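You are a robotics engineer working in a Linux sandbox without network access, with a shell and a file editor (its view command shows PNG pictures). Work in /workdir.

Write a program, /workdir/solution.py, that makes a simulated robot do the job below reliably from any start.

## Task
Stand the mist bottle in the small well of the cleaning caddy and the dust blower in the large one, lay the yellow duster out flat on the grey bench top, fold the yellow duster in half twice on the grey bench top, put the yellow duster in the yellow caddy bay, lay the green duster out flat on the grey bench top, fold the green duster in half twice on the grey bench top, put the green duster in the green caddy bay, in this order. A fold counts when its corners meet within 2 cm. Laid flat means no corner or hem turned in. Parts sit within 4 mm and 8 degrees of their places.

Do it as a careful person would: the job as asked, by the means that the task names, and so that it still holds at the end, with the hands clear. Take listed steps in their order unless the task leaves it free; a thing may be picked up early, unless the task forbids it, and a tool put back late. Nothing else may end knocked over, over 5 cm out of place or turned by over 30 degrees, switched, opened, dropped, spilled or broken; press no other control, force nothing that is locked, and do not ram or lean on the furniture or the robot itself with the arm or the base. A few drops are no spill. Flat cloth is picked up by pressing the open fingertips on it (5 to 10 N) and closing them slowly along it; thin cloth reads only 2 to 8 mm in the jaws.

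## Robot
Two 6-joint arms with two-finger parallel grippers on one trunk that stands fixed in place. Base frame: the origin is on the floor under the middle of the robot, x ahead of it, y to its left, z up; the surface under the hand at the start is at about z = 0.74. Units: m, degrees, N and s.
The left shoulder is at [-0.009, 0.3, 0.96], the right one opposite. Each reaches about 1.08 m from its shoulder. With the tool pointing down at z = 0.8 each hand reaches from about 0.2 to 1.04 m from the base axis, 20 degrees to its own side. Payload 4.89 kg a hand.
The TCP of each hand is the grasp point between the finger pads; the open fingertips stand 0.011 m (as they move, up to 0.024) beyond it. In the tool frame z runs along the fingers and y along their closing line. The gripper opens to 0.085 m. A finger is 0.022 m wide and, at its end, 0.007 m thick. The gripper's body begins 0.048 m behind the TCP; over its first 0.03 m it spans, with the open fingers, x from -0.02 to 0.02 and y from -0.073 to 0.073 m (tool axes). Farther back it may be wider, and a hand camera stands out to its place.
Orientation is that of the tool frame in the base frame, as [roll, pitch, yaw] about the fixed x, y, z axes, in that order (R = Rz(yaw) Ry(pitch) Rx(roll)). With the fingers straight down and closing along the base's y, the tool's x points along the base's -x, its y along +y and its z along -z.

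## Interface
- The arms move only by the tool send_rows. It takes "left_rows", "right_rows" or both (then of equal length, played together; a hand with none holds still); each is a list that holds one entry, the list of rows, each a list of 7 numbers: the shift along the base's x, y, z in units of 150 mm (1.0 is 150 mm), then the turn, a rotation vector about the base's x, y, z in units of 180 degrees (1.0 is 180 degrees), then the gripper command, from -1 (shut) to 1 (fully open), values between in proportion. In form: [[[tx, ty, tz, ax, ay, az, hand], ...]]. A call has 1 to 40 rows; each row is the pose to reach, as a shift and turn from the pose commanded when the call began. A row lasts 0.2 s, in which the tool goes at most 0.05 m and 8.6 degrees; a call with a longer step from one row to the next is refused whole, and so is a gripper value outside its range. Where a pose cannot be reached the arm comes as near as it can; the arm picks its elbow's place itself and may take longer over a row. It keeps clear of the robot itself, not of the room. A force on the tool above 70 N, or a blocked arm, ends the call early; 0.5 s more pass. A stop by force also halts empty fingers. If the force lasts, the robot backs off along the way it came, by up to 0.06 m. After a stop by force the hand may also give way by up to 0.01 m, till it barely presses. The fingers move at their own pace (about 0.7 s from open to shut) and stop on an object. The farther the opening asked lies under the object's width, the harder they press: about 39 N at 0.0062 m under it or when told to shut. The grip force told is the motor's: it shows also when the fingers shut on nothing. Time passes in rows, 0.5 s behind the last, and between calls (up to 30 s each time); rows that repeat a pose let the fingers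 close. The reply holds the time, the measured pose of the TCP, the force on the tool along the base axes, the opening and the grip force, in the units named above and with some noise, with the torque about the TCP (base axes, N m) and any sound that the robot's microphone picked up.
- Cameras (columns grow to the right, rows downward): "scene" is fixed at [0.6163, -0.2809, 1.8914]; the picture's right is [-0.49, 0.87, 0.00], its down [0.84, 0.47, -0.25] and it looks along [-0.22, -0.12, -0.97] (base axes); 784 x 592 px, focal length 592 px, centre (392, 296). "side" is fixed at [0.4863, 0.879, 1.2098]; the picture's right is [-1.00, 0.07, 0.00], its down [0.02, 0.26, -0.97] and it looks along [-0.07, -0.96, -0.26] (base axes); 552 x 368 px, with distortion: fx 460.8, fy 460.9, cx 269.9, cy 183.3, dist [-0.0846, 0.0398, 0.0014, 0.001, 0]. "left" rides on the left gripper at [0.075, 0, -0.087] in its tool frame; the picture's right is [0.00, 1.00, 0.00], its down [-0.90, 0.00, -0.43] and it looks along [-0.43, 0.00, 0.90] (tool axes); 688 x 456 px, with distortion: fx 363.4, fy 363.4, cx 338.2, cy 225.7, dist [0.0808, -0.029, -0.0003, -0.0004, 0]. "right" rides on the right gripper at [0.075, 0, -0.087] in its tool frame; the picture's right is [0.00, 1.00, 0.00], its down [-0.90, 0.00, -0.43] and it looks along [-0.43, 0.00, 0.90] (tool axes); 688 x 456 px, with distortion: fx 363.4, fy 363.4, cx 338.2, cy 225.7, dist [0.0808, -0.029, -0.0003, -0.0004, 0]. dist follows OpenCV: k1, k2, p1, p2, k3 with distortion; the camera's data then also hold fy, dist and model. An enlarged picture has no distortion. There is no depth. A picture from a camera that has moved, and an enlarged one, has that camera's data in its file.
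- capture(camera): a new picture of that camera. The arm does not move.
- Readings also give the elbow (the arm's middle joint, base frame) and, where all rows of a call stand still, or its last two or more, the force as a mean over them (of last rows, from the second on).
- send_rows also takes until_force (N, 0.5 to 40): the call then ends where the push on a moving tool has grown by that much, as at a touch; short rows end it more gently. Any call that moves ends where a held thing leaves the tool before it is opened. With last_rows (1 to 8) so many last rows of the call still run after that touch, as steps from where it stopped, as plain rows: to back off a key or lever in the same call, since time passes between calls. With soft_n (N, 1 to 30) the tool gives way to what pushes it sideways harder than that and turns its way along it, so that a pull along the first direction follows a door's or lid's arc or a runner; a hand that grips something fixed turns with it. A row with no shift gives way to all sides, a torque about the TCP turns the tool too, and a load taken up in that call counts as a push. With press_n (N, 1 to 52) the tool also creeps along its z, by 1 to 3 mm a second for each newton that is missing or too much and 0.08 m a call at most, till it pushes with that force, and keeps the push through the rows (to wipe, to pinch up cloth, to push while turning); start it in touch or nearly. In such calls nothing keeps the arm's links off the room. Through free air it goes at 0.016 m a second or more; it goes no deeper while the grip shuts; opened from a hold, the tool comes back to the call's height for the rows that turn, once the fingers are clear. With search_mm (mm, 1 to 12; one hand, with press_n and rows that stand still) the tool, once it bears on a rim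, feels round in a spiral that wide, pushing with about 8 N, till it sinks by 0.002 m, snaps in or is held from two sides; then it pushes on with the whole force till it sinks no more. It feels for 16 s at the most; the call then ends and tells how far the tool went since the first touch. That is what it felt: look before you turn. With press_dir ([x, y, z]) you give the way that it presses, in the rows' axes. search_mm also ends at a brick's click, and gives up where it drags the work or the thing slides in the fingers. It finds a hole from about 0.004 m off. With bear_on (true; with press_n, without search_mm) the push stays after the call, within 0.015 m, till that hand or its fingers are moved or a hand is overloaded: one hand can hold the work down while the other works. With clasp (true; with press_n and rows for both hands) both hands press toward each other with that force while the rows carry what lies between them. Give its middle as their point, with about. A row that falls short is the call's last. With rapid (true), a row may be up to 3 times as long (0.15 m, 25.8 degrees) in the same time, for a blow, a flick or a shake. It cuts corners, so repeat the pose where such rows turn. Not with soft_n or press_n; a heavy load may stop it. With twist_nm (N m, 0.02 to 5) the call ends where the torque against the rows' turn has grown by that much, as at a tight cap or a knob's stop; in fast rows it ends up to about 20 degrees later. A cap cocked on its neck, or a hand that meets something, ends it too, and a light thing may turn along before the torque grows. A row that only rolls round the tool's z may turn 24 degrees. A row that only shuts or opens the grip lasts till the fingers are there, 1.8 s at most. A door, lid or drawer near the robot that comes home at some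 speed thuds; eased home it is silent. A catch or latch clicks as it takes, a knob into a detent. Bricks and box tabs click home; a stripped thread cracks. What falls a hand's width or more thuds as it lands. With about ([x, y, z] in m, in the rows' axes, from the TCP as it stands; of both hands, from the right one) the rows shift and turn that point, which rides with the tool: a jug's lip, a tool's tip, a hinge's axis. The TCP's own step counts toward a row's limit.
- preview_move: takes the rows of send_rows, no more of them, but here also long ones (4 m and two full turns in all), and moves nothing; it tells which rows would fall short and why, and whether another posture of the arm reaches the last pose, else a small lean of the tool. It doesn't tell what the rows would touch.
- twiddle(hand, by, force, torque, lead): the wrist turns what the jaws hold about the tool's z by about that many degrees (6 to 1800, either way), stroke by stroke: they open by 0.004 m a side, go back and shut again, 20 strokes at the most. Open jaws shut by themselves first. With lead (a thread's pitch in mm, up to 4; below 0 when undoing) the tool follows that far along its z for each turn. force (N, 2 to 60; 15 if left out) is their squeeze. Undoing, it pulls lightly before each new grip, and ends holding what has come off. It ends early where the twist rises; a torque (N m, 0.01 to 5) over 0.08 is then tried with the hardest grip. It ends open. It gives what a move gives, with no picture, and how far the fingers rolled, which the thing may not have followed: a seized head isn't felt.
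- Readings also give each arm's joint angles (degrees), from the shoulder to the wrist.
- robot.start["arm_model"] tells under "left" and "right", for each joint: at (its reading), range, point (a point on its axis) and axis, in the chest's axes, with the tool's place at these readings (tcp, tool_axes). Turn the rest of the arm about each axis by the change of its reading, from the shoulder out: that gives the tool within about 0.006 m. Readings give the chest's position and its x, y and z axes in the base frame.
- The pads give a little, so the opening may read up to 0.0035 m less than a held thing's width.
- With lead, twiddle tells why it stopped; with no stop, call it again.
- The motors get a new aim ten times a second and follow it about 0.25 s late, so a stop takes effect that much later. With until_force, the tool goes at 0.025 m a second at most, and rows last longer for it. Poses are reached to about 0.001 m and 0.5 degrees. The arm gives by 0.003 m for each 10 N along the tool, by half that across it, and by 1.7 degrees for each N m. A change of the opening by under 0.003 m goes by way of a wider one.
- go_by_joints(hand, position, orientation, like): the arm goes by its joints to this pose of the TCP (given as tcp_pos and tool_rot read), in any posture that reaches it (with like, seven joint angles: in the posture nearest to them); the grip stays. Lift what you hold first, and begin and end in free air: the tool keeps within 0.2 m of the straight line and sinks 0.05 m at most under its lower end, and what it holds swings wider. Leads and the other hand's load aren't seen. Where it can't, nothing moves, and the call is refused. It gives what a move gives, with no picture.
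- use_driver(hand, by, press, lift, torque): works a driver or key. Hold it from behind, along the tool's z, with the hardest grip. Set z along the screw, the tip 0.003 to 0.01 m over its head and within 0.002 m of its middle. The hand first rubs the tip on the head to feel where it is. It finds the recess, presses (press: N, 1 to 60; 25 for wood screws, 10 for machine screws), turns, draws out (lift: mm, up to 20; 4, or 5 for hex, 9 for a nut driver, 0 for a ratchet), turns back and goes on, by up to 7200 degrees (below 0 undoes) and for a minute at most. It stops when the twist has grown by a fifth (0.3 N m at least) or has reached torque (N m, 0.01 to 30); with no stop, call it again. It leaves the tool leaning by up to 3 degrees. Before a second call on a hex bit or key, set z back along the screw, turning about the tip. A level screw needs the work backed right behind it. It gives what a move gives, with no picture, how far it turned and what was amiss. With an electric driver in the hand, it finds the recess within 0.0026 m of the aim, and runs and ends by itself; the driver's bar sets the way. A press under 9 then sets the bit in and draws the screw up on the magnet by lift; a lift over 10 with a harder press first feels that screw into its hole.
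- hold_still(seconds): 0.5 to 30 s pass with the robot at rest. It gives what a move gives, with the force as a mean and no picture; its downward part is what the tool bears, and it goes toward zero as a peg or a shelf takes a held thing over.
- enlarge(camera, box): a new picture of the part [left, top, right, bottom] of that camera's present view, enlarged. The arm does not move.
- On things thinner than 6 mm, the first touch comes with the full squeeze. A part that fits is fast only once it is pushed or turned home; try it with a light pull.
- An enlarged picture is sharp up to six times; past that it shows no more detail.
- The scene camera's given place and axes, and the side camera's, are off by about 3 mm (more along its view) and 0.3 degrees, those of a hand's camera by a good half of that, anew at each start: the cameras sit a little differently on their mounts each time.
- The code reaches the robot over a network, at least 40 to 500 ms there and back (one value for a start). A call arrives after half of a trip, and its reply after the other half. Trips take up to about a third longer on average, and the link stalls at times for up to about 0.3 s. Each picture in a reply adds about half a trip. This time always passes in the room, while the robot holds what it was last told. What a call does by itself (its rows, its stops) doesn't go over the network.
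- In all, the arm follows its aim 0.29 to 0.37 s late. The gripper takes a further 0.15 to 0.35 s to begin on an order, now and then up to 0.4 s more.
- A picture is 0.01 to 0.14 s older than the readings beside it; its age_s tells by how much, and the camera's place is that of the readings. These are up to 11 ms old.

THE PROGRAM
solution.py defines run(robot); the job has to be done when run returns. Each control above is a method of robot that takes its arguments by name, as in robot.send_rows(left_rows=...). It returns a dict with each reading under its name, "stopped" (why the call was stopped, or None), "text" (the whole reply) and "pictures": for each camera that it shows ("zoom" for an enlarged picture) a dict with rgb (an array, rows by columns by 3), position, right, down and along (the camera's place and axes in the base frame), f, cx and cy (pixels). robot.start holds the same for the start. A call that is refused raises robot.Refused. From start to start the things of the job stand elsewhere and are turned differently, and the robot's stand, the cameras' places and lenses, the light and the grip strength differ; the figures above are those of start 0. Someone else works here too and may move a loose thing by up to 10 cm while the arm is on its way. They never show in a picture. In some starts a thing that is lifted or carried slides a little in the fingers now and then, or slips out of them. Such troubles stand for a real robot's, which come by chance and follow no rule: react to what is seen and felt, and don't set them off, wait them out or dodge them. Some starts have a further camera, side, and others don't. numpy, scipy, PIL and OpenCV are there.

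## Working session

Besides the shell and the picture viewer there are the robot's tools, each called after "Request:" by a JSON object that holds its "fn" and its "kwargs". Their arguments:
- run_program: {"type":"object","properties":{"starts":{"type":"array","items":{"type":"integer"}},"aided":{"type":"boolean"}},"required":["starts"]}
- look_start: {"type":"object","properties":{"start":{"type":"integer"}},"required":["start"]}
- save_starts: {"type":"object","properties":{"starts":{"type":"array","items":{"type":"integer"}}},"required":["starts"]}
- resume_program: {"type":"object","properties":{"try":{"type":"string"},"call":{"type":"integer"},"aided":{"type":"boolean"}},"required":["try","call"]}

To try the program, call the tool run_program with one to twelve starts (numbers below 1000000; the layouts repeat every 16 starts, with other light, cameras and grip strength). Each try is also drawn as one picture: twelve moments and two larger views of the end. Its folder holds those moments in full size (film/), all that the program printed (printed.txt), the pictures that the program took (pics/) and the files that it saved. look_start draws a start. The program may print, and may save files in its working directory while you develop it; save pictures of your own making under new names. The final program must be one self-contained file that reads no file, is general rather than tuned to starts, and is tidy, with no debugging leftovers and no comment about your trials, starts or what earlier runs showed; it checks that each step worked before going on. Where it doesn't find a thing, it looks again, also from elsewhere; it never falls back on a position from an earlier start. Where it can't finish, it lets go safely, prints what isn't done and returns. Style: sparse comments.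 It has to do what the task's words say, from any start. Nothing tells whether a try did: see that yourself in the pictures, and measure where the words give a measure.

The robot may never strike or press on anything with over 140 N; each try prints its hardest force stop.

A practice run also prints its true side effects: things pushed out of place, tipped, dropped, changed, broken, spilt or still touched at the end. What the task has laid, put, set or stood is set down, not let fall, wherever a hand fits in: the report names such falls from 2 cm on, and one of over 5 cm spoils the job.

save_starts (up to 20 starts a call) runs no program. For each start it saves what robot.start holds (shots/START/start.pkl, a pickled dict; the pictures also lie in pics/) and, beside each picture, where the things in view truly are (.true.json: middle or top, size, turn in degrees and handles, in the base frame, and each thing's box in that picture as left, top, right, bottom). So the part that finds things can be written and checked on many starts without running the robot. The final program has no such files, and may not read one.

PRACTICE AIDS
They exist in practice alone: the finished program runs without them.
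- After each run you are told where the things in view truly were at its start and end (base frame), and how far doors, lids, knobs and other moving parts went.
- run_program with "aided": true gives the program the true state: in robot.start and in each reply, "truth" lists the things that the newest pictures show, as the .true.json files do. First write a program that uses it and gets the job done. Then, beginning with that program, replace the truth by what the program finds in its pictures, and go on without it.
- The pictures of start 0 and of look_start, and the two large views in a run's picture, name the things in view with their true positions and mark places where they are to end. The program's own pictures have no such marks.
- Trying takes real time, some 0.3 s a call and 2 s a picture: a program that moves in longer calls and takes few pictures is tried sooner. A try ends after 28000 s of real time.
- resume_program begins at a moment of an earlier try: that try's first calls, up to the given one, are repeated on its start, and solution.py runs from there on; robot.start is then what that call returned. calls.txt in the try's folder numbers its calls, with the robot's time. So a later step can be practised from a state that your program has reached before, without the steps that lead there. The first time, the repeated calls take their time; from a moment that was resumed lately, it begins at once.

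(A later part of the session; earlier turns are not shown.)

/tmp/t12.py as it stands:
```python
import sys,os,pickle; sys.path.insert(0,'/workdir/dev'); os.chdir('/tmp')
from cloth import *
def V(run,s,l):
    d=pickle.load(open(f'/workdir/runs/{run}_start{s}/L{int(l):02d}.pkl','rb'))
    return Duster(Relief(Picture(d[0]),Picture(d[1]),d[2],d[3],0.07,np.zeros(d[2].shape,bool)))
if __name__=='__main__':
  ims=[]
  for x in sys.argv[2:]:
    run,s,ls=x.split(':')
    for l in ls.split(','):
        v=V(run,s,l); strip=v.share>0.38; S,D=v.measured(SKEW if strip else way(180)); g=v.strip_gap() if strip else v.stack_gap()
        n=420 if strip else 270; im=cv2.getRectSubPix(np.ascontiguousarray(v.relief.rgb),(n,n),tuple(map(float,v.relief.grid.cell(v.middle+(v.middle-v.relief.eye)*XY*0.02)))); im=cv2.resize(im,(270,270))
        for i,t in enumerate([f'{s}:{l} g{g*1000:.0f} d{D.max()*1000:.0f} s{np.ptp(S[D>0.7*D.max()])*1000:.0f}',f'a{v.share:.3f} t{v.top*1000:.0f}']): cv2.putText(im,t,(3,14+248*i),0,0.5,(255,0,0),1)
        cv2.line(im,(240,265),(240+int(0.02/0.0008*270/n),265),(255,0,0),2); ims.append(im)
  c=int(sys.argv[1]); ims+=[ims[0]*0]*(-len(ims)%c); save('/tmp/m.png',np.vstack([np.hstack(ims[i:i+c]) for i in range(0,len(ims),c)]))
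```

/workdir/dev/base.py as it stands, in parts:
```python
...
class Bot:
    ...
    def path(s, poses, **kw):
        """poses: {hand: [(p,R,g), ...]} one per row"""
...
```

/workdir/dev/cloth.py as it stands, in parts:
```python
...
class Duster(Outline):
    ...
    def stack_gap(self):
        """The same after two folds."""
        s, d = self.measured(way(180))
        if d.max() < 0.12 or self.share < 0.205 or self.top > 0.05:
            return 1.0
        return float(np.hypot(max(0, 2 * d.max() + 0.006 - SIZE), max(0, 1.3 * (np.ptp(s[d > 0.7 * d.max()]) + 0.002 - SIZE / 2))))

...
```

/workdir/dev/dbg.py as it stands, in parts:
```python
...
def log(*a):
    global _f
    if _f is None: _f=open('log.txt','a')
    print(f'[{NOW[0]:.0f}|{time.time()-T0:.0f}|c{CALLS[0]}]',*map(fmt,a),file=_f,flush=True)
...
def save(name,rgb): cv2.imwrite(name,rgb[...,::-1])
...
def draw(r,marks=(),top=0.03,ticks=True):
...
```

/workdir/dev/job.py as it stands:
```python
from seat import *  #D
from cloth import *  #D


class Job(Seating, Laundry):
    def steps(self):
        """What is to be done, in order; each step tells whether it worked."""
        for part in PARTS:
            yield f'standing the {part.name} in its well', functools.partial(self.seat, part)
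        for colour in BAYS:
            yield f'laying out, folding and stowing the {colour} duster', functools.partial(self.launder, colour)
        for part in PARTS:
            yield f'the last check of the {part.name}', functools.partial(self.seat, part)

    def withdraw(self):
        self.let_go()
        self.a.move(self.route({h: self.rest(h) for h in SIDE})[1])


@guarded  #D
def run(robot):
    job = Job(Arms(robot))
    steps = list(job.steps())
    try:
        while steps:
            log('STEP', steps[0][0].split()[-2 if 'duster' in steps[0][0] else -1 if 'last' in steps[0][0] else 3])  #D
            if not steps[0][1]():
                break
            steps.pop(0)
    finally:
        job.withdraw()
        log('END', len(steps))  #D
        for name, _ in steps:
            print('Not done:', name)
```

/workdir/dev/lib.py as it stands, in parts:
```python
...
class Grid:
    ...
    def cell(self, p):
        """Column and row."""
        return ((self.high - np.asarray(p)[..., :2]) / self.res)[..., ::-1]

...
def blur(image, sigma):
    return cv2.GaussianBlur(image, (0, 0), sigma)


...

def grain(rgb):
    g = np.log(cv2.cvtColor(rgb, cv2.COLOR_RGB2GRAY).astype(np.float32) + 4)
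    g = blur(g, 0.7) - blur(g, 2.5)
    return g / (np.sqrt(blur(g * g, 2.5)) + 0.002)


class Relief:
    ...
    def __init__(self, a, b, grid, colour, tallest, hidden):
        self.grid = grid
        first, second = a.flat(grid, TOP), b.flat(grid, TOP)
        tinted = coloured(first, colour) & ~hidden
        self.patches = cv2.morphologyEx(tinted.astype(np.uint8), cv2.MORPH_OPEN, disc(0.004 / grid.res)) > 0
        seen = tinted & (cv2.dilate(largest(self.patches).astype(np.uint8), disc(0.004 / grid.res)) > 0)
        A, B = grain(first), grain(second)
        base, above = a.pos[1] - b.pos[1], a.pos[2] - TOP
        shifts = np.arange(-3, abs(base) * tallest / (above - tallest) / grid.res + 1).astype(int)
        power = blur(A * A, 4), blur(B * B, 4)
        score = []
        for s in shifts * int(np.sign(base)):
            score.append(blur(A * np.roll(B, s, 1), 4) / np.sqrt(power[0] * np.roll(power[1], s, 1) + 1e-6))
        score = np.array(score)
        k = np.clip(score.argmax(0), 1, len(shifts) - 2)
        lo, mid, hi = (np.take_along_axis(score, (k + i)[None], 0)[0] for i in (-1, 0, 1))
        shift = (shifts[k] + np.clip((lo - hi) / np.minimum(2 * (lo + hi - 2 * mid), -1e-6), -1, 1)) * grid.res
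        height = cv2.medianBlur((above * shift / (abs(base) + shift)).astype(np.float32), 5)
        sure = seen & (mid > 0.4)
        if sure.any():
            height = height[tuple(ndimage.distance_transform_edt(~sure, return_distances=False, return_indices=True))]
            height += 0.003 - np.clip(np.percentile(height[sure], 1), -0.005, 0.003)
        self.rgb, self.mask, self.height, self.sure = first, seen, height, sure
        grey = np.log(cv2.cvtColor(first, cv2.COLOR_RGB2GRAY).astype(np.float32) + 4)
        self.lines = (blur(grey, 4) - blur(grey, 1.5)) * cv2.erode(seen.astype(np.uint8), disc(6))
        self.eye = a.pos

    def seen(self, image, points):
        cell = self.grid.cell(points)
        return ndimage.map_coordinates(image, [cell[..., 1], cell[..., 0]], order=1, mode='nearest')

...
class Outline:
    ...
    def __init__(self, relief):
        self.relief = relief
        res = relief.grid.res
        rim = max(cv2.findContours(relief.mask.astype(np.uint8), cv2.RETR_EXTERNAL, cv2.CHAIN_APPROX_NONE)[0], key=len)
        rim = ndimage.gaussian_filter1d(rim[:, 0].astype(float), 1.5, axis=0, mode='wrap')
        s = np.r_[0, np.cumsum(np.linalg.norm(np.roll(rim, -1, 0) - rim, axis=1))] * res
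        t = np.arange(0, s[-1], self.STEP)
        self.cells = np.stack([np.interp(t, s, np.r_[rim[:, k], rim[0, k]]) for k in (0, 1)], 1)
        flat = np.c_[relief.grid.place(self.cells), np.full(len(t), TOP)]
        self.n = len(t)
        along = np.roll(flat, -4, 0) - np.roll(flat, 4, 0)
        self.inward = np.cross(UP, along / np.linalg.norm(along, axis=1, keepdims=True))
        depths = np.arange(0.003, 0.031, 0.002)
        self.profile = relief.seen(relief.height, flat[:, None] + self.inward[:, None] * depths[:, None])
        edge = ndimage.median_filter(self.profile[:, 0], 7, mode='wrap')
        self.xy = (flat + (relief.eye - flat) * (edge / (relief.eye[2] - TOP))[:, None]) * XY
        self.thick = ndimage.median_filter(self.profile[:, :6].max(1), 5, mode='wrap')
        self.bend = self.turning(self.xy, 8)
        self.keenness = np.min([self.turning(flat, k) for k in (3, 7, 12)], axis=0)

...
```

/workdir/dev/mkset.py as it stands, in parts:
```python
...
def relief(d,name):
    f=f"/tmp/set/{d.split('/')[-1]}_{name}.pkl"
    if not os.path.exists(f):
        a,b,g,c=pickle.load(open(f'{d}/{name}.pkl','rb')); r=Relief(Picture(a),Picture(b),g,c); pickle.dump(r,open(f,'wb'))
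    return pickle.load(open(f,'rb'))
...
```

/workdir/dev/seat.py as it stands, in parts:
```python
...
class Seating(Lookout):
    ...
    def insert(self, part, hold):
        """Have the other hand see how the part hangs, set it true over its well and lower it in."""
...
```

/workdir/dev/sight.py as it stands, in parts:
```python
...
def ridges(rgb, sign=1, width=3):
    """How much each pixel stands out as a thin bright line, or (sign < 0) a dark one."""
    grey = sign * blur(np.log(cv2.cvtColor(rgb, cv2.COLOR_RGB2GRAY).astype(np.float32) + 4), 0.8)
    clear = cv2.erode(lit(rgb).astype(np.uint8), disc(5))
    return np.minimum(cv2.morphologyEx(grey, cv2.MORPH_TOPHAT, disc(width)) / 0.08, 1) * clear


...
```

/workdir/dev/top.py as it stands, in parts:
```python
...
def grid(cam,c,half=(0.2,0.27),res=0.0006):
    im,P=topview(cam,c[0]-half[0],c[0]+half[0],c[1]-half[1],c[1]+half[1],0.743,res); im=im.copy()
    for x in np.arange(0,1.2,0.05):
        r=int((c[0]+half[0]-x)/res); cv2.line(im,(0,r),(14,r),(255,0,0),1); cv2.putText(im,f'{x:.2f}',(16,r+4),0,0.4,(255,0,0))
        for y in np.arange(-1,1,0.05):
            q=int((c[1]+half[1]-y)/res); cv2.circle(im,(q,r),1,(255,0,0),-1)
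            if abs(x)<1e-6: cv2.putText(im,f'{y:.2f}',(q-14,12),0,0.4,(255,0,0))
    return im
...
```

View /tmp/m.png

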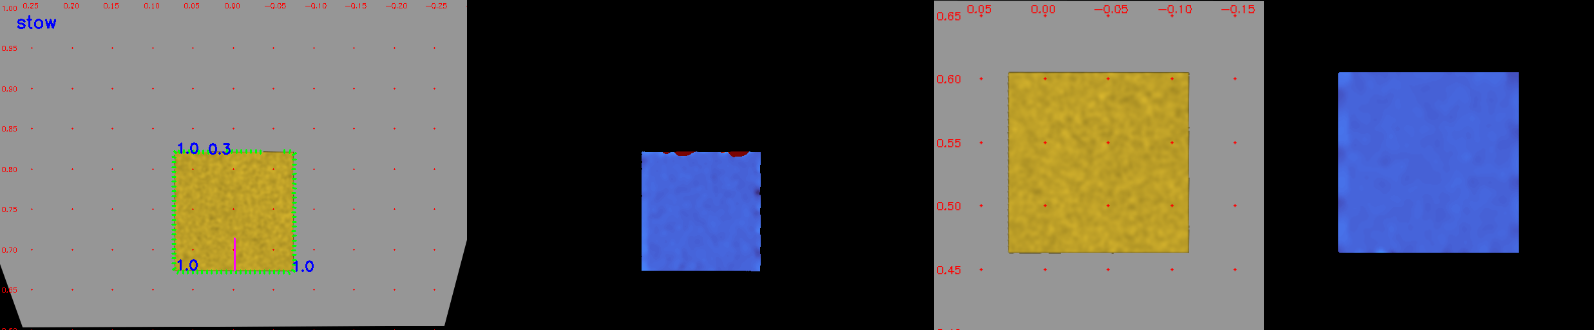

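```bash
cd /workdir; cat > /tmp/t13.py <<'E'
import sys; sys.path.insert(0,'/tmp')
from t12 import *
import lib
old=lib.grain
def g1(rgb):
    g = blur(np.log(cv2.cvtColor(rgb, cv2.COLOR_RGB2GRAY).astype(np.float32) + 4), 0.7)
    g = g - cv2.GaussianBlur(g, (21, 1), 2.5)
    return g / (np.sqrt(blur(g * g, 2.5)) + 0.002)
rows=[]
for g in (old,g1):
    lib.grain=g; row=[]
    for x in ('020:146:13','020:144:12','019:131:27','019:141:30','020:156:19','019:131:12','020:152:8'):
        v=V(*x.split(':')); im=draw(v.relief); im=im[:,im.shape[1]//2:]; n=420 if v.share>0.3 else 240
        row.append(cv2.resize(cv2.getRectSubPix(np.ascontiguousarray(im),(n,n),tuple(map(float,v.relief.grid.cell(v.middle)))),(250,250)))
        print(x,fmt([v.share,v.wavy,v.top,v.stack_gap(),v.relief.sure.sum()/v.relief.mask.sum(),v.sides]))
    rows.append(np.hstack(row))
save('/tmp/m.png',np.vstack(rows))
E
python3 /tmp/t13.py
```

```text
020:146:13 (0.2636 0.01773 0.03427 0.03793 0.9937 [0.154,0.143,0.142,0.161])
020:144:12 (0.887 0.03234 0.01508 0.3304 0.9997 [0.28,0.264,0.27,0.285])
019:131:27 (0.2394 0.01786 0.07966 1 0.7976 [0.146,0.145,0.13,0.16])
019:141:30 (0.2461 0.0122 0.03409 0.03443 0.9995 [0.149,0.136,0.153,0.144])
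020:156:19 (0.2543 0.002272 0.02281 0.02618 1 [0.154,0.141,0.148,0.144])
019:131:12 (0.9574 0.01914 0.01349 0.3593 0.9997 [0.264,0.285,0.303,0.292])
020:152:8 (0.3154 0.0247 0.05108 1 0.9913 [0.2,0.171,0.039,0.286])
020:146:13 (0.2743 0.02005 0.02005 0.04292 0.9764 [0.161,0.145,0.146,0.164])
020:144:12 (0.8876 0.02238 0.01384 0.3269 0.9961 [0.277,0.264,0.271,0.285])
019:131:27 (0.2453 0.01807 0.0743 1 0.7631 [0.146,0.147,0.132,0.162])
019:141:30 (0.2511 0.008965 0.02588 0.02258 0.9804 [0.155,0.139,0.146,0.147])
020:156:19 (0.2543 0.00215 0.02282 0.02607 0.9856 [0.154,0.141,0.148,0.144])
019:131:12 (0.9643 0.04115 0.01358 0.3597 0.9979 [0.275,0.285,0.299,0.291])
020:152:8 (0.3152 0.02886 0.04984 0.08836 0.9792 [0.199,0.171,0.037,0.279])
```

View /tmp/m.png

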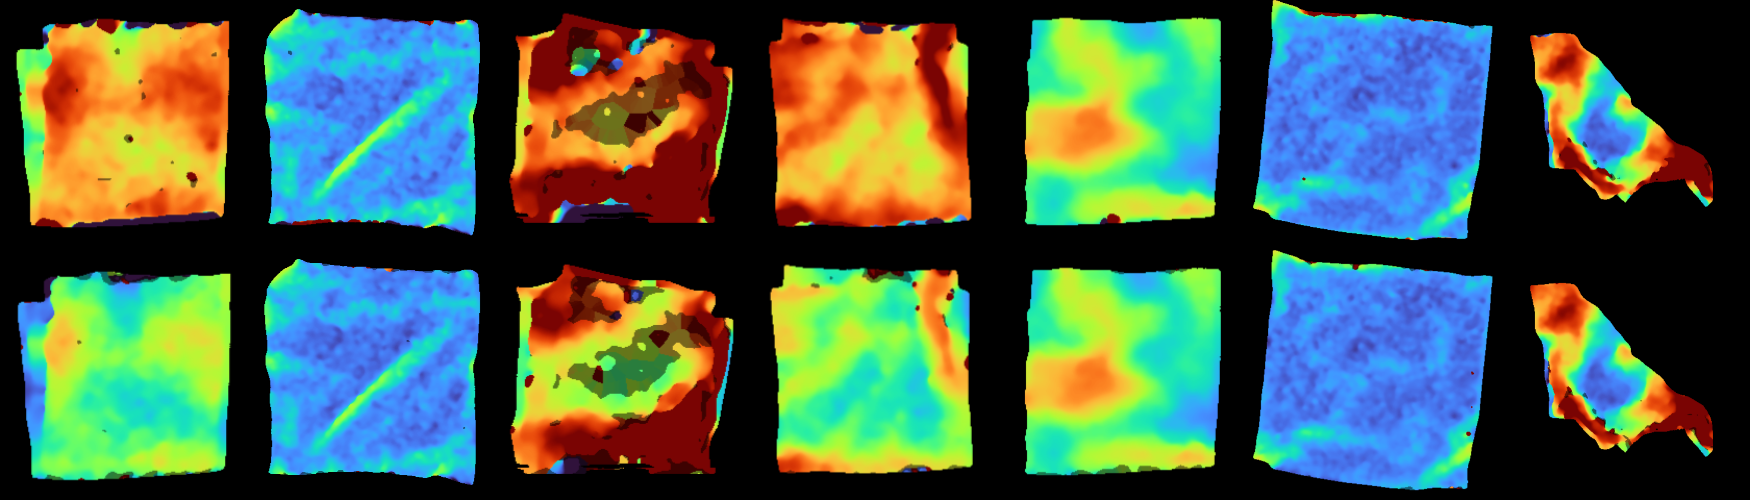

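```bash
cd /workdir; python3 - <<'E'
s=open('dev/lib.py').read()
def sub(a,b):
    global s
    assert s.count(a)==1,(a,s.count(a)); s=s.replace(a,b)
sub("""def grain(rgb):
    g = np.log(cv2.cvtColor(rgb, cv2.COLOR_RGB2GRAY).astype(np.float32) + 4)
    g = blur(g, 0.7) - blur(g, 2.5)
""","""def shade(rgb):
    return np.log(cv2.cvtColor(rgb, cv2.COLOR_RGB2GRAY).astype(np.float32) + 4)


def grain(rgb):
    \"\"\"The fine texture along the rows, at an even contrast.\"\"\"
    g = blur(shade(rgb), 0.7)
    g -= cv2.GaussianBlur(g, (21, 1), 2.5)
""")
sub("sure = seen & (mid > 0.4)","sure = (cv2.erode(seen.astype(np.uint8), np.ones((11, 1))) > 0) & (mid > 0.4)")
sub("grey = np.log(cv2.cvtColor(first, cv2.COLOR_RGB2GRAY).astype(np.float32) + 4)","grey = shade(first)")
sub("self.profile[:, 0], 7,","self.profile[:, 0], 11,")
open('dev/lib.py','w').write(s)
s=open('dev/sight.py').read()
sub("blur(np.log(cv2.cvtColor(rgb, cv2.COLOR_RGB2GRAY).astype(np.float32) + 4), 0.8)","blur(shade(rgb), 0.8)")
open('dev/sight.py','w').write(s)
E
sed -i 's/for g in (old,g1):/for g in (old,):/' /tmp/t13.py; python3 /tmp/t13.py; python3 /tmp/t12.py 7 019:112:15 019:116:22 019:125:10 019:126:20 019:130:8 019:131:26 019:141:18,30 019:124:12 019:140:18 020:146:13 020:148:17 020:156:19 020:158:15
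```

```text
020:146:13 (0.2731 0.01922 0.02005 0.04366 0.9391 [0.16,0.146,0.146,0.164])
020:144:12 (0.8879 0.02178 0.01379 0.3259 0.9685 [0.277,0.264,0.271,0.285])
019:131:27 (0.2482 0.01828 0.07166 1 0.7122 [0.147,0.147,0.134,0.163])
019:141:30 (0.2525 0.008681 0.02588 0.02282 0.9354 [0.154,0.139,0.148,0.146])
020:156:19 (0.2543 0.002175 0.02282 0.02622 0.9446 [0.154,0.141,0.148,0.144])
019:131:12 (0.9683 0.01232 0.01358 0.3598 0.9694 [0.275,0.285,0.299,0.291])
020:152:8 (0.3153 0.02914 0.04985 0.1166 0.9117 [0.201,0.169,0.041,0.282])
```

Request:
{"fn": "run_program", "kwargs": {"starts": [208,211,220,223,213,218,227,239,228,235,237,230], "aided": true}}

```text
start 208: the program ran to its end; ended at 1088 s after 403 calls; force stops 0; side effects: none; picture: runs/024_start208/film.png
truly, at the start (base frame, m): mist bottle middle [0.444, -0.123, 0.8], turned -54.0 degrees; dust blower middle [0.593, -0.365, 0.799], turned -172.0 degrees; yellow duster middle [0.555, -0.772, 0.765]; grey bench top top [0.648, -0.227, 0.74], turned -90.0 degrees; yellow caddy bay top [0.585, -0.192, 0.744], turned -90.0 degrees; green duster middle [0.712, -0.797, 0.762]; green caddy bay top [0.392, -0.192, 0.744], turned -90.0 degrees; cleaning caddy middle [0.488, -0.155, 0.753], turned -90.0 degrees
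truly, at the end (base frame, m): mist bottle middle [0.34, -0.053, 0.8], turned -54.0 degrees; dust blower middle [0.429, -0.053, 0.803], turned -174.0 degrees; yellow duster middle [0.934, 0.034, 0.75]; grey bench top top [0.648, -0.227, 0.74], turned -90.0 degrees; yellow caddy bay top [0.584, -0.195, 0.744], turned -91.0 degrees; green duster middle [0.711, -0.798, 0.761]; green caddy bay top [0.391, -0.193, 0.744], turned -91.0 degrees; teal t-shirt middle [0.598, 0.327, 0.773]; wash basket middle [0.5, 0.336, 0.775], turned -90.0 degrees; teal t-shirt middle [0.405, 0.343, 0.773]; cleaning caddy middle [0.488, -0.157, 0.753], turned -91.0 degrees; cloth tub middle [0.644, -0.78, 0.765], turned -99.0 degrees
Not done: laying out, folding and stowing the yellow duster
Not done: laying out, folding and stowing the green duster
Not done: the last check of the mist bottle
Not done: the last check of the dust blower
crash, see log

start 211: the program ran to its end; ended at 1024 s after 448 calls; force stops 0; side effects: none; picture: runs/024_start211/film.png
truly, at the start (base frame, m): mist bottle middle [0.415, 0.122, 0.758], turned -88.0 degrees; dust blower middle [0.696, -0.403, 0.799], turned -126.0 degrees; yellow duster middle [0.513, -0.762, 0.765]; grey bench top top [0.648, -0.277, 0.74], turned -90.0 degrees; yellow caddy bay top [0.585, -0.242, 0.744], turned -90.0 degrees; green duster middle [0.67, -0.733, 0.762]; green caddy bay top [0.392, -0.242, 0.744], turned -90.0 degrees; cleaning caddy middle [0.488, -0.205, 0.753], turned -90.0 degrees; teal t-shirt middle [0.413, 0.29, 0.774]; cloth tub middle [0.599, -0.74, 0.765], turned -80.0 degrees
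truly, at the end (base frame, m): mist bottle middle [0.338, -0.103, 0.8], turned -24.0 degrees; dust blower middle [0.428, -0.104, 0.804], turned -127.0 degrees; yellow duster middle [0.574, -0.244, 0.751]; grey bench top top [0.648, -0.277, 0.74], turned -90.0 degrees; yellow caddy bay top [0.585, -0.242, 0.744], turned -90.0 degrees; green duster middle [0.892, -0.063, 0.746]; green caddy bay top [0.392, -0.242, 0.744], turned -90.0 degrees; teal t-shirt middle [0.606, 0.277, 0.774]; wash basket middle [0.509, 0.284, 0.775], turned -90.0 degrees; teal t-shirt middle [0.412, 0.291, 0.773]; cloth tub middle [0.599, -0.74, 0.765], turned -80.0 degrees; cleaning caddy middle [0.488, -0.205, 0.753], turned -90.0 degrees
Not done: laying out, folding and stowing the green duster
Not done: the last check of the mist bottle
Not done: the last check of the dust blower
crash, see log

start 220: the program ran to its end; ended at 1043 s after 495 calls; force stops 0; side effects: none; picture: runs/024_start220/film.png
truly, at the start (base frame, m): mist bottle middle [0.425, 0.108, 0.766], turned -68.0 degrees; dust blower middle [0.509, 0.191, 0.799], turned 46.0 degrees; yellow duster middle [0.595, -0.363, 0.765]; grey bench top top [0.598, -0.077, 0.74], turned -90.0 degrees; yellow caddy bay top [0.534, -0.042, 0.744], turned -90.0 degrees; green duster middle [0.438, -0.389, 0.762]; green caddy bay top [0.341, -0.042, 0.744], turned -90.0 degrees; cleaning caddy middle [0.438, -0.005, 0.753], turned -90.0 degrees; cloth tub middle [0.509, -0.383, 0.765], turned 99.0 degrees
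truly, at the end (base frame, m): mist bottle middle [0.292, 0.098, 0.8], turned -123.0 degrees; dust blower middle [0.381, 0.096, 0.803], turned 45.0 degrees; yellow duster middle [0.516, -0.04, 0.75]; grey bench top top [0.598, -0.077, 0.74], turned -90.0 degrees; yellow caddy bay top [0.538, -0.041, 0.744], turned -90.0 degrees; green duster middle [0.83, -0.004, 0.744]; green caddy bay top [0.345, -0.041, 0.744], turned -90.0 degrees; teal t-shirt middle [0.557, 0.475, 0.774]; cloth tub middle [0.509, -0.383, 0.765], turned 99.0 degrees; wash basket middle [0.46, 0.482, 0.775], turned -90.0 degrees; teal t-shirt middle [0.363, 0.49, 0.774]
Not done: laying out, folding and stowing the green duster
Not done: the last check of the mist bottle
Not done: the last check of the dust blower
crash, see log

start 223: the program ran to its end; ended at 936 s after 399 calls; force stops 0; side effects: none; picture: runs/024_start223/film.png
truly, at the start (base frame, m): mist bottle middle [0.458, -0.159, 0.8], turned -90.0 degrees; dust blower middle [0.64, 0.056, 0.76], turned -149.0 degrees; yellow duster middle [0.568, -0.743, 0.765]; grey bench top top [0.648, -0.227, 0.74], turned -90.0 degrees; yellow caddy bay top [0.585, -0.192, 0.744], turned -90.0 degrees; green duster middle [0.724, -0.774, 0.762]; green caddy bay top [0.392, -0.192, 0.744], turned -90.0 degrees; cleaning caddy middle [0.488, -0.155, 0.753], turned -90.0 degrees
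truly, at the end (base frame, m): mist bottle middle [0.337, -0.053, 0.8], turned -91.0 degrees; dust blower middle [0.428, -0.054, 0.803], turned 111.0 degrees; yellow duster middle [0.823, 0.085, 0.746]; grey bench top top [0.648, -0.227, 0.74], turned -90.0 degrees; yellow caddy bay top [0.585, -0.192, 0.744], turned -90.0 degrees; green duster middle [0.724, -0.774, 0.761]; green caddy bay top [0.392, -0.192, 0.744], turned -90.0 degrees; teal t-shirt middle [0.607, 0.325, 0.774]; wash basket middle [0.51, 0.332, 0.775], turned -90.0 degrees; teal t-shirt middle [0.413, 0.34, 0.774]; cleaning caddy middle [0.488, -0.155, 0.753], turned -90.0 degrees; cloth tub middle [0.656, -0.755, 0.765], turned -101.0 degrees
Not done: laying out, folding and stowing the yellow duster
Not done: laying out, folding and stowing the green duster
Not done: the last check of the mist bottle
Not done: the last check of the dust blower
crash, see log

start 213: the program ran to its end; ended at 1232 s after 477 calls; force stops 0; side effects: none; picture: runs/024_start213/film.png
truly, at the start (base frame, m): mist bottle middle [0.558, -0.309, 0.796], turned 147.0 degrees; dust blower middle [0.719, -0.031, 0.799], turned 134.0 degrees; yellow duster middle [0.538, -0.776, 0.765]; grey bench top top [0.648, -0.227, 0.74], turned -90.0 degrees; yellow caddy bay top [0.585, -0.192, 0.744], turned -90.0 degrees; green duster middle [0.695, -0.802, 0.762]; green caddy bay top [0.392, -0.192, 0.744], turned -90.0 degrees; cleaning caddy middle [0.488, -0.155, 0.753], turned -90.0 degrees
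truly, at the end (base frame, m): mist bottle middle [0.341, -0.053, 0.8], turned 147.0 degrees; dust blower middle [0.43, -0.054, 0.803], turned 134.0 degrees; yellow duster middle [0.569, -0.2, 0.751]; grey bench top top [0.648, -0.227, 0.74], turned -90.0 degrees; yellow caddy bay top [0.586, -0.193, 0.744], turned -90.0 degrees; green duster middle [0.923, 0.007, 0.753]; green caddy bay top [0.393, -0.192, 0.744], turned -90.0 degrees; teal t-shirt middle [0.607, 0.324, 0.773]; wash basket middle [0.51, 0.332, 0.775], turned -90.0 degrees; teal t-shirt middle [0.413, 0.34, 0.774]; cleaning caddy middle [0.489, -0.155, 0.753], turned -90.0 degrees; cloth tub middle [0.626, -0.785, 0.765], turned -100.0 degrees
Not done: laying out, folding and stowing the green duster
Not done: the last check of the mist bottle
Not done: the last check of the dust blower
crash, see log

start 218: the program ran to its end; ended at 1008 s after 452 calls; force stops 0; side effects: none; picture: runs/024_start218/film.png
truly, at the start (base frame, m): mist bottle middle [0.432, -0.196, 0.796], turned -65.0 degrees; dust blower middle [0.66, 0.138, 0.799], turned -106.0 degrees; yellow duster middle [0.366, -0.531, 0.765]; grey bench top top [0.598, -0.077, 0.74], turned -90.0 degrees; yellow caddy bay top [0.535, -0.042, 0.744], turned -90.0 degrees; green duster middle [0.523, -0.553, 0.762]; green caddy bay top [0.342, -0.042, 0.744], turned -90.0 degrees; cloth tub middle [0.454, -0.537, 0.765], turned -98.0 degrees; cleaning caddy middle [0.438, -0.005, 0.753], turned -90.0 degrees
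truly, at the end (base frame, m): mist bottle middle [0.291, 0.099, 0.8], turned -66.0 degrees; dust blower middle [0.38, 0.097, 0.803], turned -105.0 degrees; yellow duster middle [0.753, 0.001, 0.745]; grey bench top top [0.598, -0.077, 0.74], turned -90.0 degrees; yellow caddy bay top [0.535, -0.043, 0.744], turned -91.0 degrees; green duster middle [0.522, -0.553, 0.761]; green caddy bay top [0.342, -0.041, 0.744], turned -91.0 degrees; teal t-shirt middle [0.557, 0.475, 0.774]; wash basket middle [0.46, 0.482, 0.775], turned -90.0 degrees; cloth tub middle [0.454, -0.538, 0.765], turned -98.0 degrees; teal t-shirt middle [0.363, 0.49, 0.774]
Not done: laying out, folding and stowing the yellow duster
Not done: laying out, folding and stowing the green duster
Not done: the last check of the mist bottle
Not done: the last check of the dust blower
crash, see log

start 227: the program ran to its end; ended at 1070 s after 483 calls; force stops 0; side effects: none; picture: runs/024_start227/film.png
truly, at the start (base frame, m): mist bottle middle [0.415, 0.122, 0.758], turned -88.0 degrees; dust blower middle [0.696, -0.403, 0.799], turned -126.0 degrees; yellow duster middle [0.513, -0.762, 0.765]; grey bench top top [0.648, -0.277, 0.74], turned -90.0 degrees; yellow caddy bay top [0.585, -0.242, 0.744], turned -90.0 degrees; green duster middle [0.67, -0.733, 0.762]; green caddy bay top [0.392, -0.242, 0.744], turned -90.0 degrees; cleaning caddy middle [0.488, -0.205, 0.753], turned -90.0 degrees; cloth tub middle [0.599, -0.74, 0.765], turned -80.0 degrees; teal t-shirt middle [0.413, 0.29, 0.774]; wash basket middle [0.51, 0.282, 0.775], turned -90.0 degrees
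truly, at the end (base frame, m): mist bottle middle [0.337, -0.102, 0.8], turned -9.0 degrees; dust blower middle [0.428, -0.104, 0.803], turned -127.0 degrees; yellow duster middle [0.848, -0.029, 0.743]; grey bench top top [0.648, -0.277, 0.74], turned -90.0 degrees; yellow caddy bay top [0.583, -0.242, 0.744], turned -90.0 degrees; green duster middle [0.669, -0.733, 0.761]; green caddy bay top [0.39, -0.242, 0.744], turned -90.0 degrees; teal t-shirt middle [0.607, 0.275, 0.774]; wash basket middle [0.51, 0.282, 0.775], turned -90.0 degrees; teal t-shirt middle [0.413, 0.29, 0.774]; cloth tub middle [0.599, -0.74, 0.765], turned -80.0 degrees; cleaning caddy middle [0.486, -0.205, 0.753], turned -90.0 degrees
Not done: laying out, folding and stowing the yellow duster
Not done: laying out, folding and stowing the green duster
Not done: the last check of the mist bottle
Not done: the last check of the dust blower
crash, see log

start 239: the program ran to its end; ended at 1121 s after 499 calls; force stops 0; side effects: none; picture: runs/024_start239/film.png
truly, at the start (base frame, m): mist bottle middle [0.458, -0.159, 0.8], turned -90.0 degrees; dust blower middle [0.64, 0.056, 0.76], turned -149.0 degrees; yellow duster middle [0.568, -0.743, 0.765]; grey bench top top [0.648, -0.227, 0.74], turned -90.0 degrees; yellow caddy bay top [0.585, -0.192, 0.744], turned -90.0 degrees; green duster middle [0.724, -0.774, 0.762]; green caddy bay top [0.392, -0.192, 0.744], turned -90.0 degrees; cleaning caddy middle [0.488, -0.155, 0.753], turned -90.0 degrees
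truly, at the end (base frame, m): mist bottle middle [0.338, -0.058, 0.8], turned -90.0 degrees; dust blower middle [0.427, -0.057, 0.804], turned 108.0 degrees; yellow duster middle [0.564, -0.193, 0.75]; grey bench top top [0.648, -0.227, 0.74], turned -90.0 degrees; yellow caddy bay top [0.585, -0.197, 0.744], turned -90.0 degrees; green duster middle [0.868, -0.017, 0.745]; green caddy bay top [0.392, -0.198, 0.744], turned -90.0 degrees; teal t-shirt middle [0.607, 0.325, 0.774]; wash basket middle [0.51, 0.332, 0.775], turned -90.0 degrees; teal t-shirt middle [0.413, 0.34, 0.774]; cleaning caddy middle [0.489, -0.16, 0.753], turned -90.0 degrees; cloth tub middle [0.656, -0.755, 0.765], turned -101.0 degrees
Not done: laying out, folding and stowing the green duster
Not done: the last check of the mist bottle
Not done: the last check of the dust blower
crash, see log

start 228: the program ran to its end; ended at 1185 s after 556 calls; force stops 0; side effects: none; picture: runs/024_start228/film.png
truly, at the start (base frame, m): mist bottle middle [0.456, -0.312, 0.796], turned -171.0 degrees; dust blower middle [0.534, -0.043, 0.811], turned 86.0 degrees; yellow duster middle [0.534, -0.71, 0.765]; grey bench top top [0.648, -0.227, 0.74], turned -90.0 degrees; yellow caddy bay top [0.585, -0.192, 0.744], turned -90.0 degrees; green duster middle [0.689, -0.746, 0.762]; green caddy bay top [0.392, -0.192, 0.744], turned -90.0 degrees; cloth tub middle [0.622, -0.724, 0.765], turned -103.0 degrees; cleaning caddy middle [0.488, -0.155, 0.753], turned -90.0 degrees
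truly, at the end (base frame, m): mist bottle middle [0.339, -0.053, 0.8], turned -169.0 degrees; dust blower middle [0.429, -0.054, 0.803], turned 86.0 degrees; yellow duster middle [0.924, 0.006, 0.75]; grey bench top top [0.648, -0.227, 0.74], turned -90.0 degrees; yellow caddy bay top [0.585, -0.192, 0.744], turned -90.0 degrees; green duster middle [0.689, -0.746, 0.761]; green caddy bay top [0.392, -0.192, 0.744], turned -90.0 degrees; teal t-shirt middle [0.607, 0.325, 0.774]; wash basket middle [0.51, 0.332, 0.775], turned -90.0 degrees; teal t-shirt middle [0.413, 0.34, 0.774]; cloth tub middle [0.622, -0.724, 0.765], turned -103.0 degrees; cleaning caddy middle [0.488, -0.155, 0.753], turned -90.0 degrees
Not done: laying out, folding and stowing the yellow duster
Not done: laying out, folding and stowing the green duster
Not done: the last check of the mist bottle
Not done: the last check of the dust blower
crash, see log

start 235: the program ran to its end; ended at 1064 s after 496 calls; force stops 0; side effects: none; picture: runs/024_start235/film.png
truly, at the start (base frame, m): mist bottle middle [0.6, 0.062, 0.796], turned 178.0 degrees; dust blower middle [0.528, 0.019, 0.811], turned 148.0 degrees; yellow duster middle [0.342, -0.656, 0.765]; grey bench top top [0.598, -0.177, 0.74], turned -90.0 degrees; yellow caddy bay top [0.535, -0.142, 0.744], turned -90.0 degrees; green duster middle [0.5, -0.671, 0.762]; green caddy bay top [0.342, -0.142, 0.744], turned -90.0 degrees; cloth tub middle [0.431, -0.658, 0.765], turned -95.0 degrees; cleaning caddy middle [0.438, -0.105, 0.753], turned -90.0 degrees
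truly, at the end (base frame, m): mist bottle middle [0.287, -0.005, 0.8], turned 177.0 degrees; dust blower middle [0.378, -0.005, 0.803], turned 147.0 degrees; yellow duster middle [0.831, -0.022, 0.742]; grey bench top top [0.598, -0.177, 0.74], turned -90.0 degrees; yellow caddy bay top [0.535, -0.143, 0.744], turned -90.0 degrees; green duster middle [0.5, -0.671, 0.761]; green caddy bay top [0.342, -0.145, 0.744], turned -90.0 degrees; teal t-shirt middle [0.557, 0.375, 0.774]; wash basket middle [0.46, 0.382, 0.775], turned -90.0 degrees; teal t-shirt middle [0.363, 0.39, 0.774]; cloth tub middle [0.431, -0.658, 0.765], turned -95.0 degrees; cleaning caddy middle [0.438, -0.107, 0.753], turned -90.0 degrees
Not done: laying out, folding and stowing the yellow duster
Not done: laying out, folding and stowing the green duster
Not done: the last check of the mist bottle
Not done: the last check of the dust blower
crash, see log

start 237: the program ran to its end; ended at 1062 s after 473 calls; force stops 0; side effects: none; picture: runs/024_start237/film.png
truly, at the start (base frame, m): mist bottle middle [0.449, -0.048, 0.796], turned 102.0 degrees; dust blower middle [0.649, -0.386, 0.799], turned -50.0 degrees; yellow duster middle [0.649, -0.582, 0.765]; grey bench top top [0.648, -0.277, 0.74], turned -90.0 degrees; yellow caddy bay top [0.585, -0.242, 0.744], turned -90.0 degrees; green duster middle [0.493, -0.611, 0.762]; green caddy bay top [0.392, -0.242, 0.744], turned -90.0 degrees; cleaning caddy middle [0.488, -0.205, 0.753], turned -90.0 degrees; cloth tub middle [0.563, -0.604, 0.765], turned 101.0 degrees
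truly, at the end (base frame, m): mist bottle middle [0.34, -0.102, 0.8], turned 101.0 degrees; dust blower middle [0.43, -0.104, 0.803], turned -49.0 degrees; yellow duster middle [0.853, -0.041, 0.745]; grey bench top top [0.648, -0.277, 0.74], turned -90.0 degrees; yellow caddy bay top [0.584, -0.243, 0.744], turned -90.0 degrees; green duster middle [0.493, -0.611, 0.761]; green caddy bay top [0.391, -0.241, 0.744], turned -90.0 degrees; teal t-shirt middle [0.607, 0.275, 0.774]; wash basket middle [0.51, 0.282, 0.775], turned -90.0 degrees; cloth tub middle [0.563, -0.604, 0.765], turned 101.0 degrees; teal t-shirt middle [0.413, 0.29, 0.774]; cleaning caddy middle [0.488, -0.205, 0.753], turned -90.0 degrees
Not done: laying out, folding and stowing the yellow duster
Not done: laying out, folding and stowing the green duster
Not done: the last check of the mist bottle
Not done: the last check of the dust blower
crash, see log

start 230: the program ran to its end; ended at 1104 s after 445 calls; force stops 0; side effects: none; picture: runs/024_start230/film.png
truly, at the start (base frame, m): mist bottle middle [0.475, -0.026, 0.8], turned -90.0 degrees; dust blower middle [0.513, 0.097, 0.811], turned -49.0 degrees; yellow duster middle [0.459, -0.617, 0.765]; grey bench top top [0.598, -0.077, 0.74], turned -90.0 degrees; yellow caddy bay top [0.535, -0.042, 0.744], turned -90.0 degrees; green duster middle [0.618, -0.629, 0.762]; green caddy bay top [0.342, -0.042, 0.744], turned -90.0 degrees; cloth tub middle [0.548, -0.618, 0.765], turned -94.0 degrees; cleaning caddy middle [0.438, -0.005, 0.753], turned -90.0 degrees
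truly, at the end (base frame, m): mist bottle middle [0.288, 0.096, 0.8], turned -91.0 degrees; dust blower middle [0.376, 0.095, 0.803], turned -49.0 degrees; yellow duster middle [0.519, -0.043, 0.751]; grey bench top top [0.598, -0.077, 0.74], turned -90.0 degrees; yellow caddy bay top [0.533, -0.043, 0.744], turned -90.0 degrees; green duster middle [0.72, 0.04, 0.755]; green caddy bay top [0.34, -0.043, 0.744], turned -90.0 degrees; teal t-shirt middle [0.557, 0.475, 0.774]; wash basket middle [0.46, 0.482, 0.775], turned -90.0 degrees; teal t-shirt middle [0.363, 0.49, 0.774]; cloth tub middle [0.548, -0.618, 0.765], turned -94.0 degrees
Not done: laying out, folding and stowing the green duster
Not done: the last check of the mist bottle
Not done: the last check of the dust blower
crash, see log
```

```bash
cd /workdir; ls; ls runs | tail -30; cat solution.py; wc -l dev/*.py
```

```text
dev
pics
runs
shots
solution.py
start0
022_start170
022_start171
022_start172
022_start173
022_start174
022_start175
023_start176
023_start179
023_start180
023_start182
023_start183
023_start187
023_start188
023_start189
023_start191
023_start195
023_start204
023_start207
024_start208
024_start211
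024_start213
024_start218
024_start220
024_start223
024_start227
024_start228
024_start230
024_start235
024_start237
024_start239
import sys; sys.path.insert(0,'/workdir/dev')
from job import *
import job
P.update(tilt2=(25,40)[start_no()//16%2], gap=0.03, limit=3000)
   281 dev/base.py
   679 dev/cloth.py
   540 dev/cloth_015.py
   626 dev/cloth_018.py
   672 dev/cloth_020.py
   370 dev/cloth_old.py
    15 dev/corn.py
    46 dev/corner_t.py
    83 dev/dbg.py
    70 dev/fake.py
   180 dev/hands.py
   172 dev/hands_023.py
    34 dev/job.py
   471 dev/lib.py
   392 dev/lib_015.py
   401 dev/lib_018.py
   408 dev/lib_020.py
   448 dev/lib_022.py
   460 dev/lib_023.py
    33 dev/mkset.py
    17 dev/montage.py
    13 dev/ol_t.py
    13 dev/pick.py
    12 dev/plan_t.py
    17 dev/pol_t.py
   243 dev/seat.py
   205 dev/seat_023.py
    21 dev/seq.py
    14 dev/sharp_t.py
    12 dev/show.py
   251 dev/sight.py
   237 dev/sight_022.py
   249 dev/sight_023.py
     6 dev/stereo_t.py
    27 dev/story.py
    14 dev/top.py
  7732 total
```

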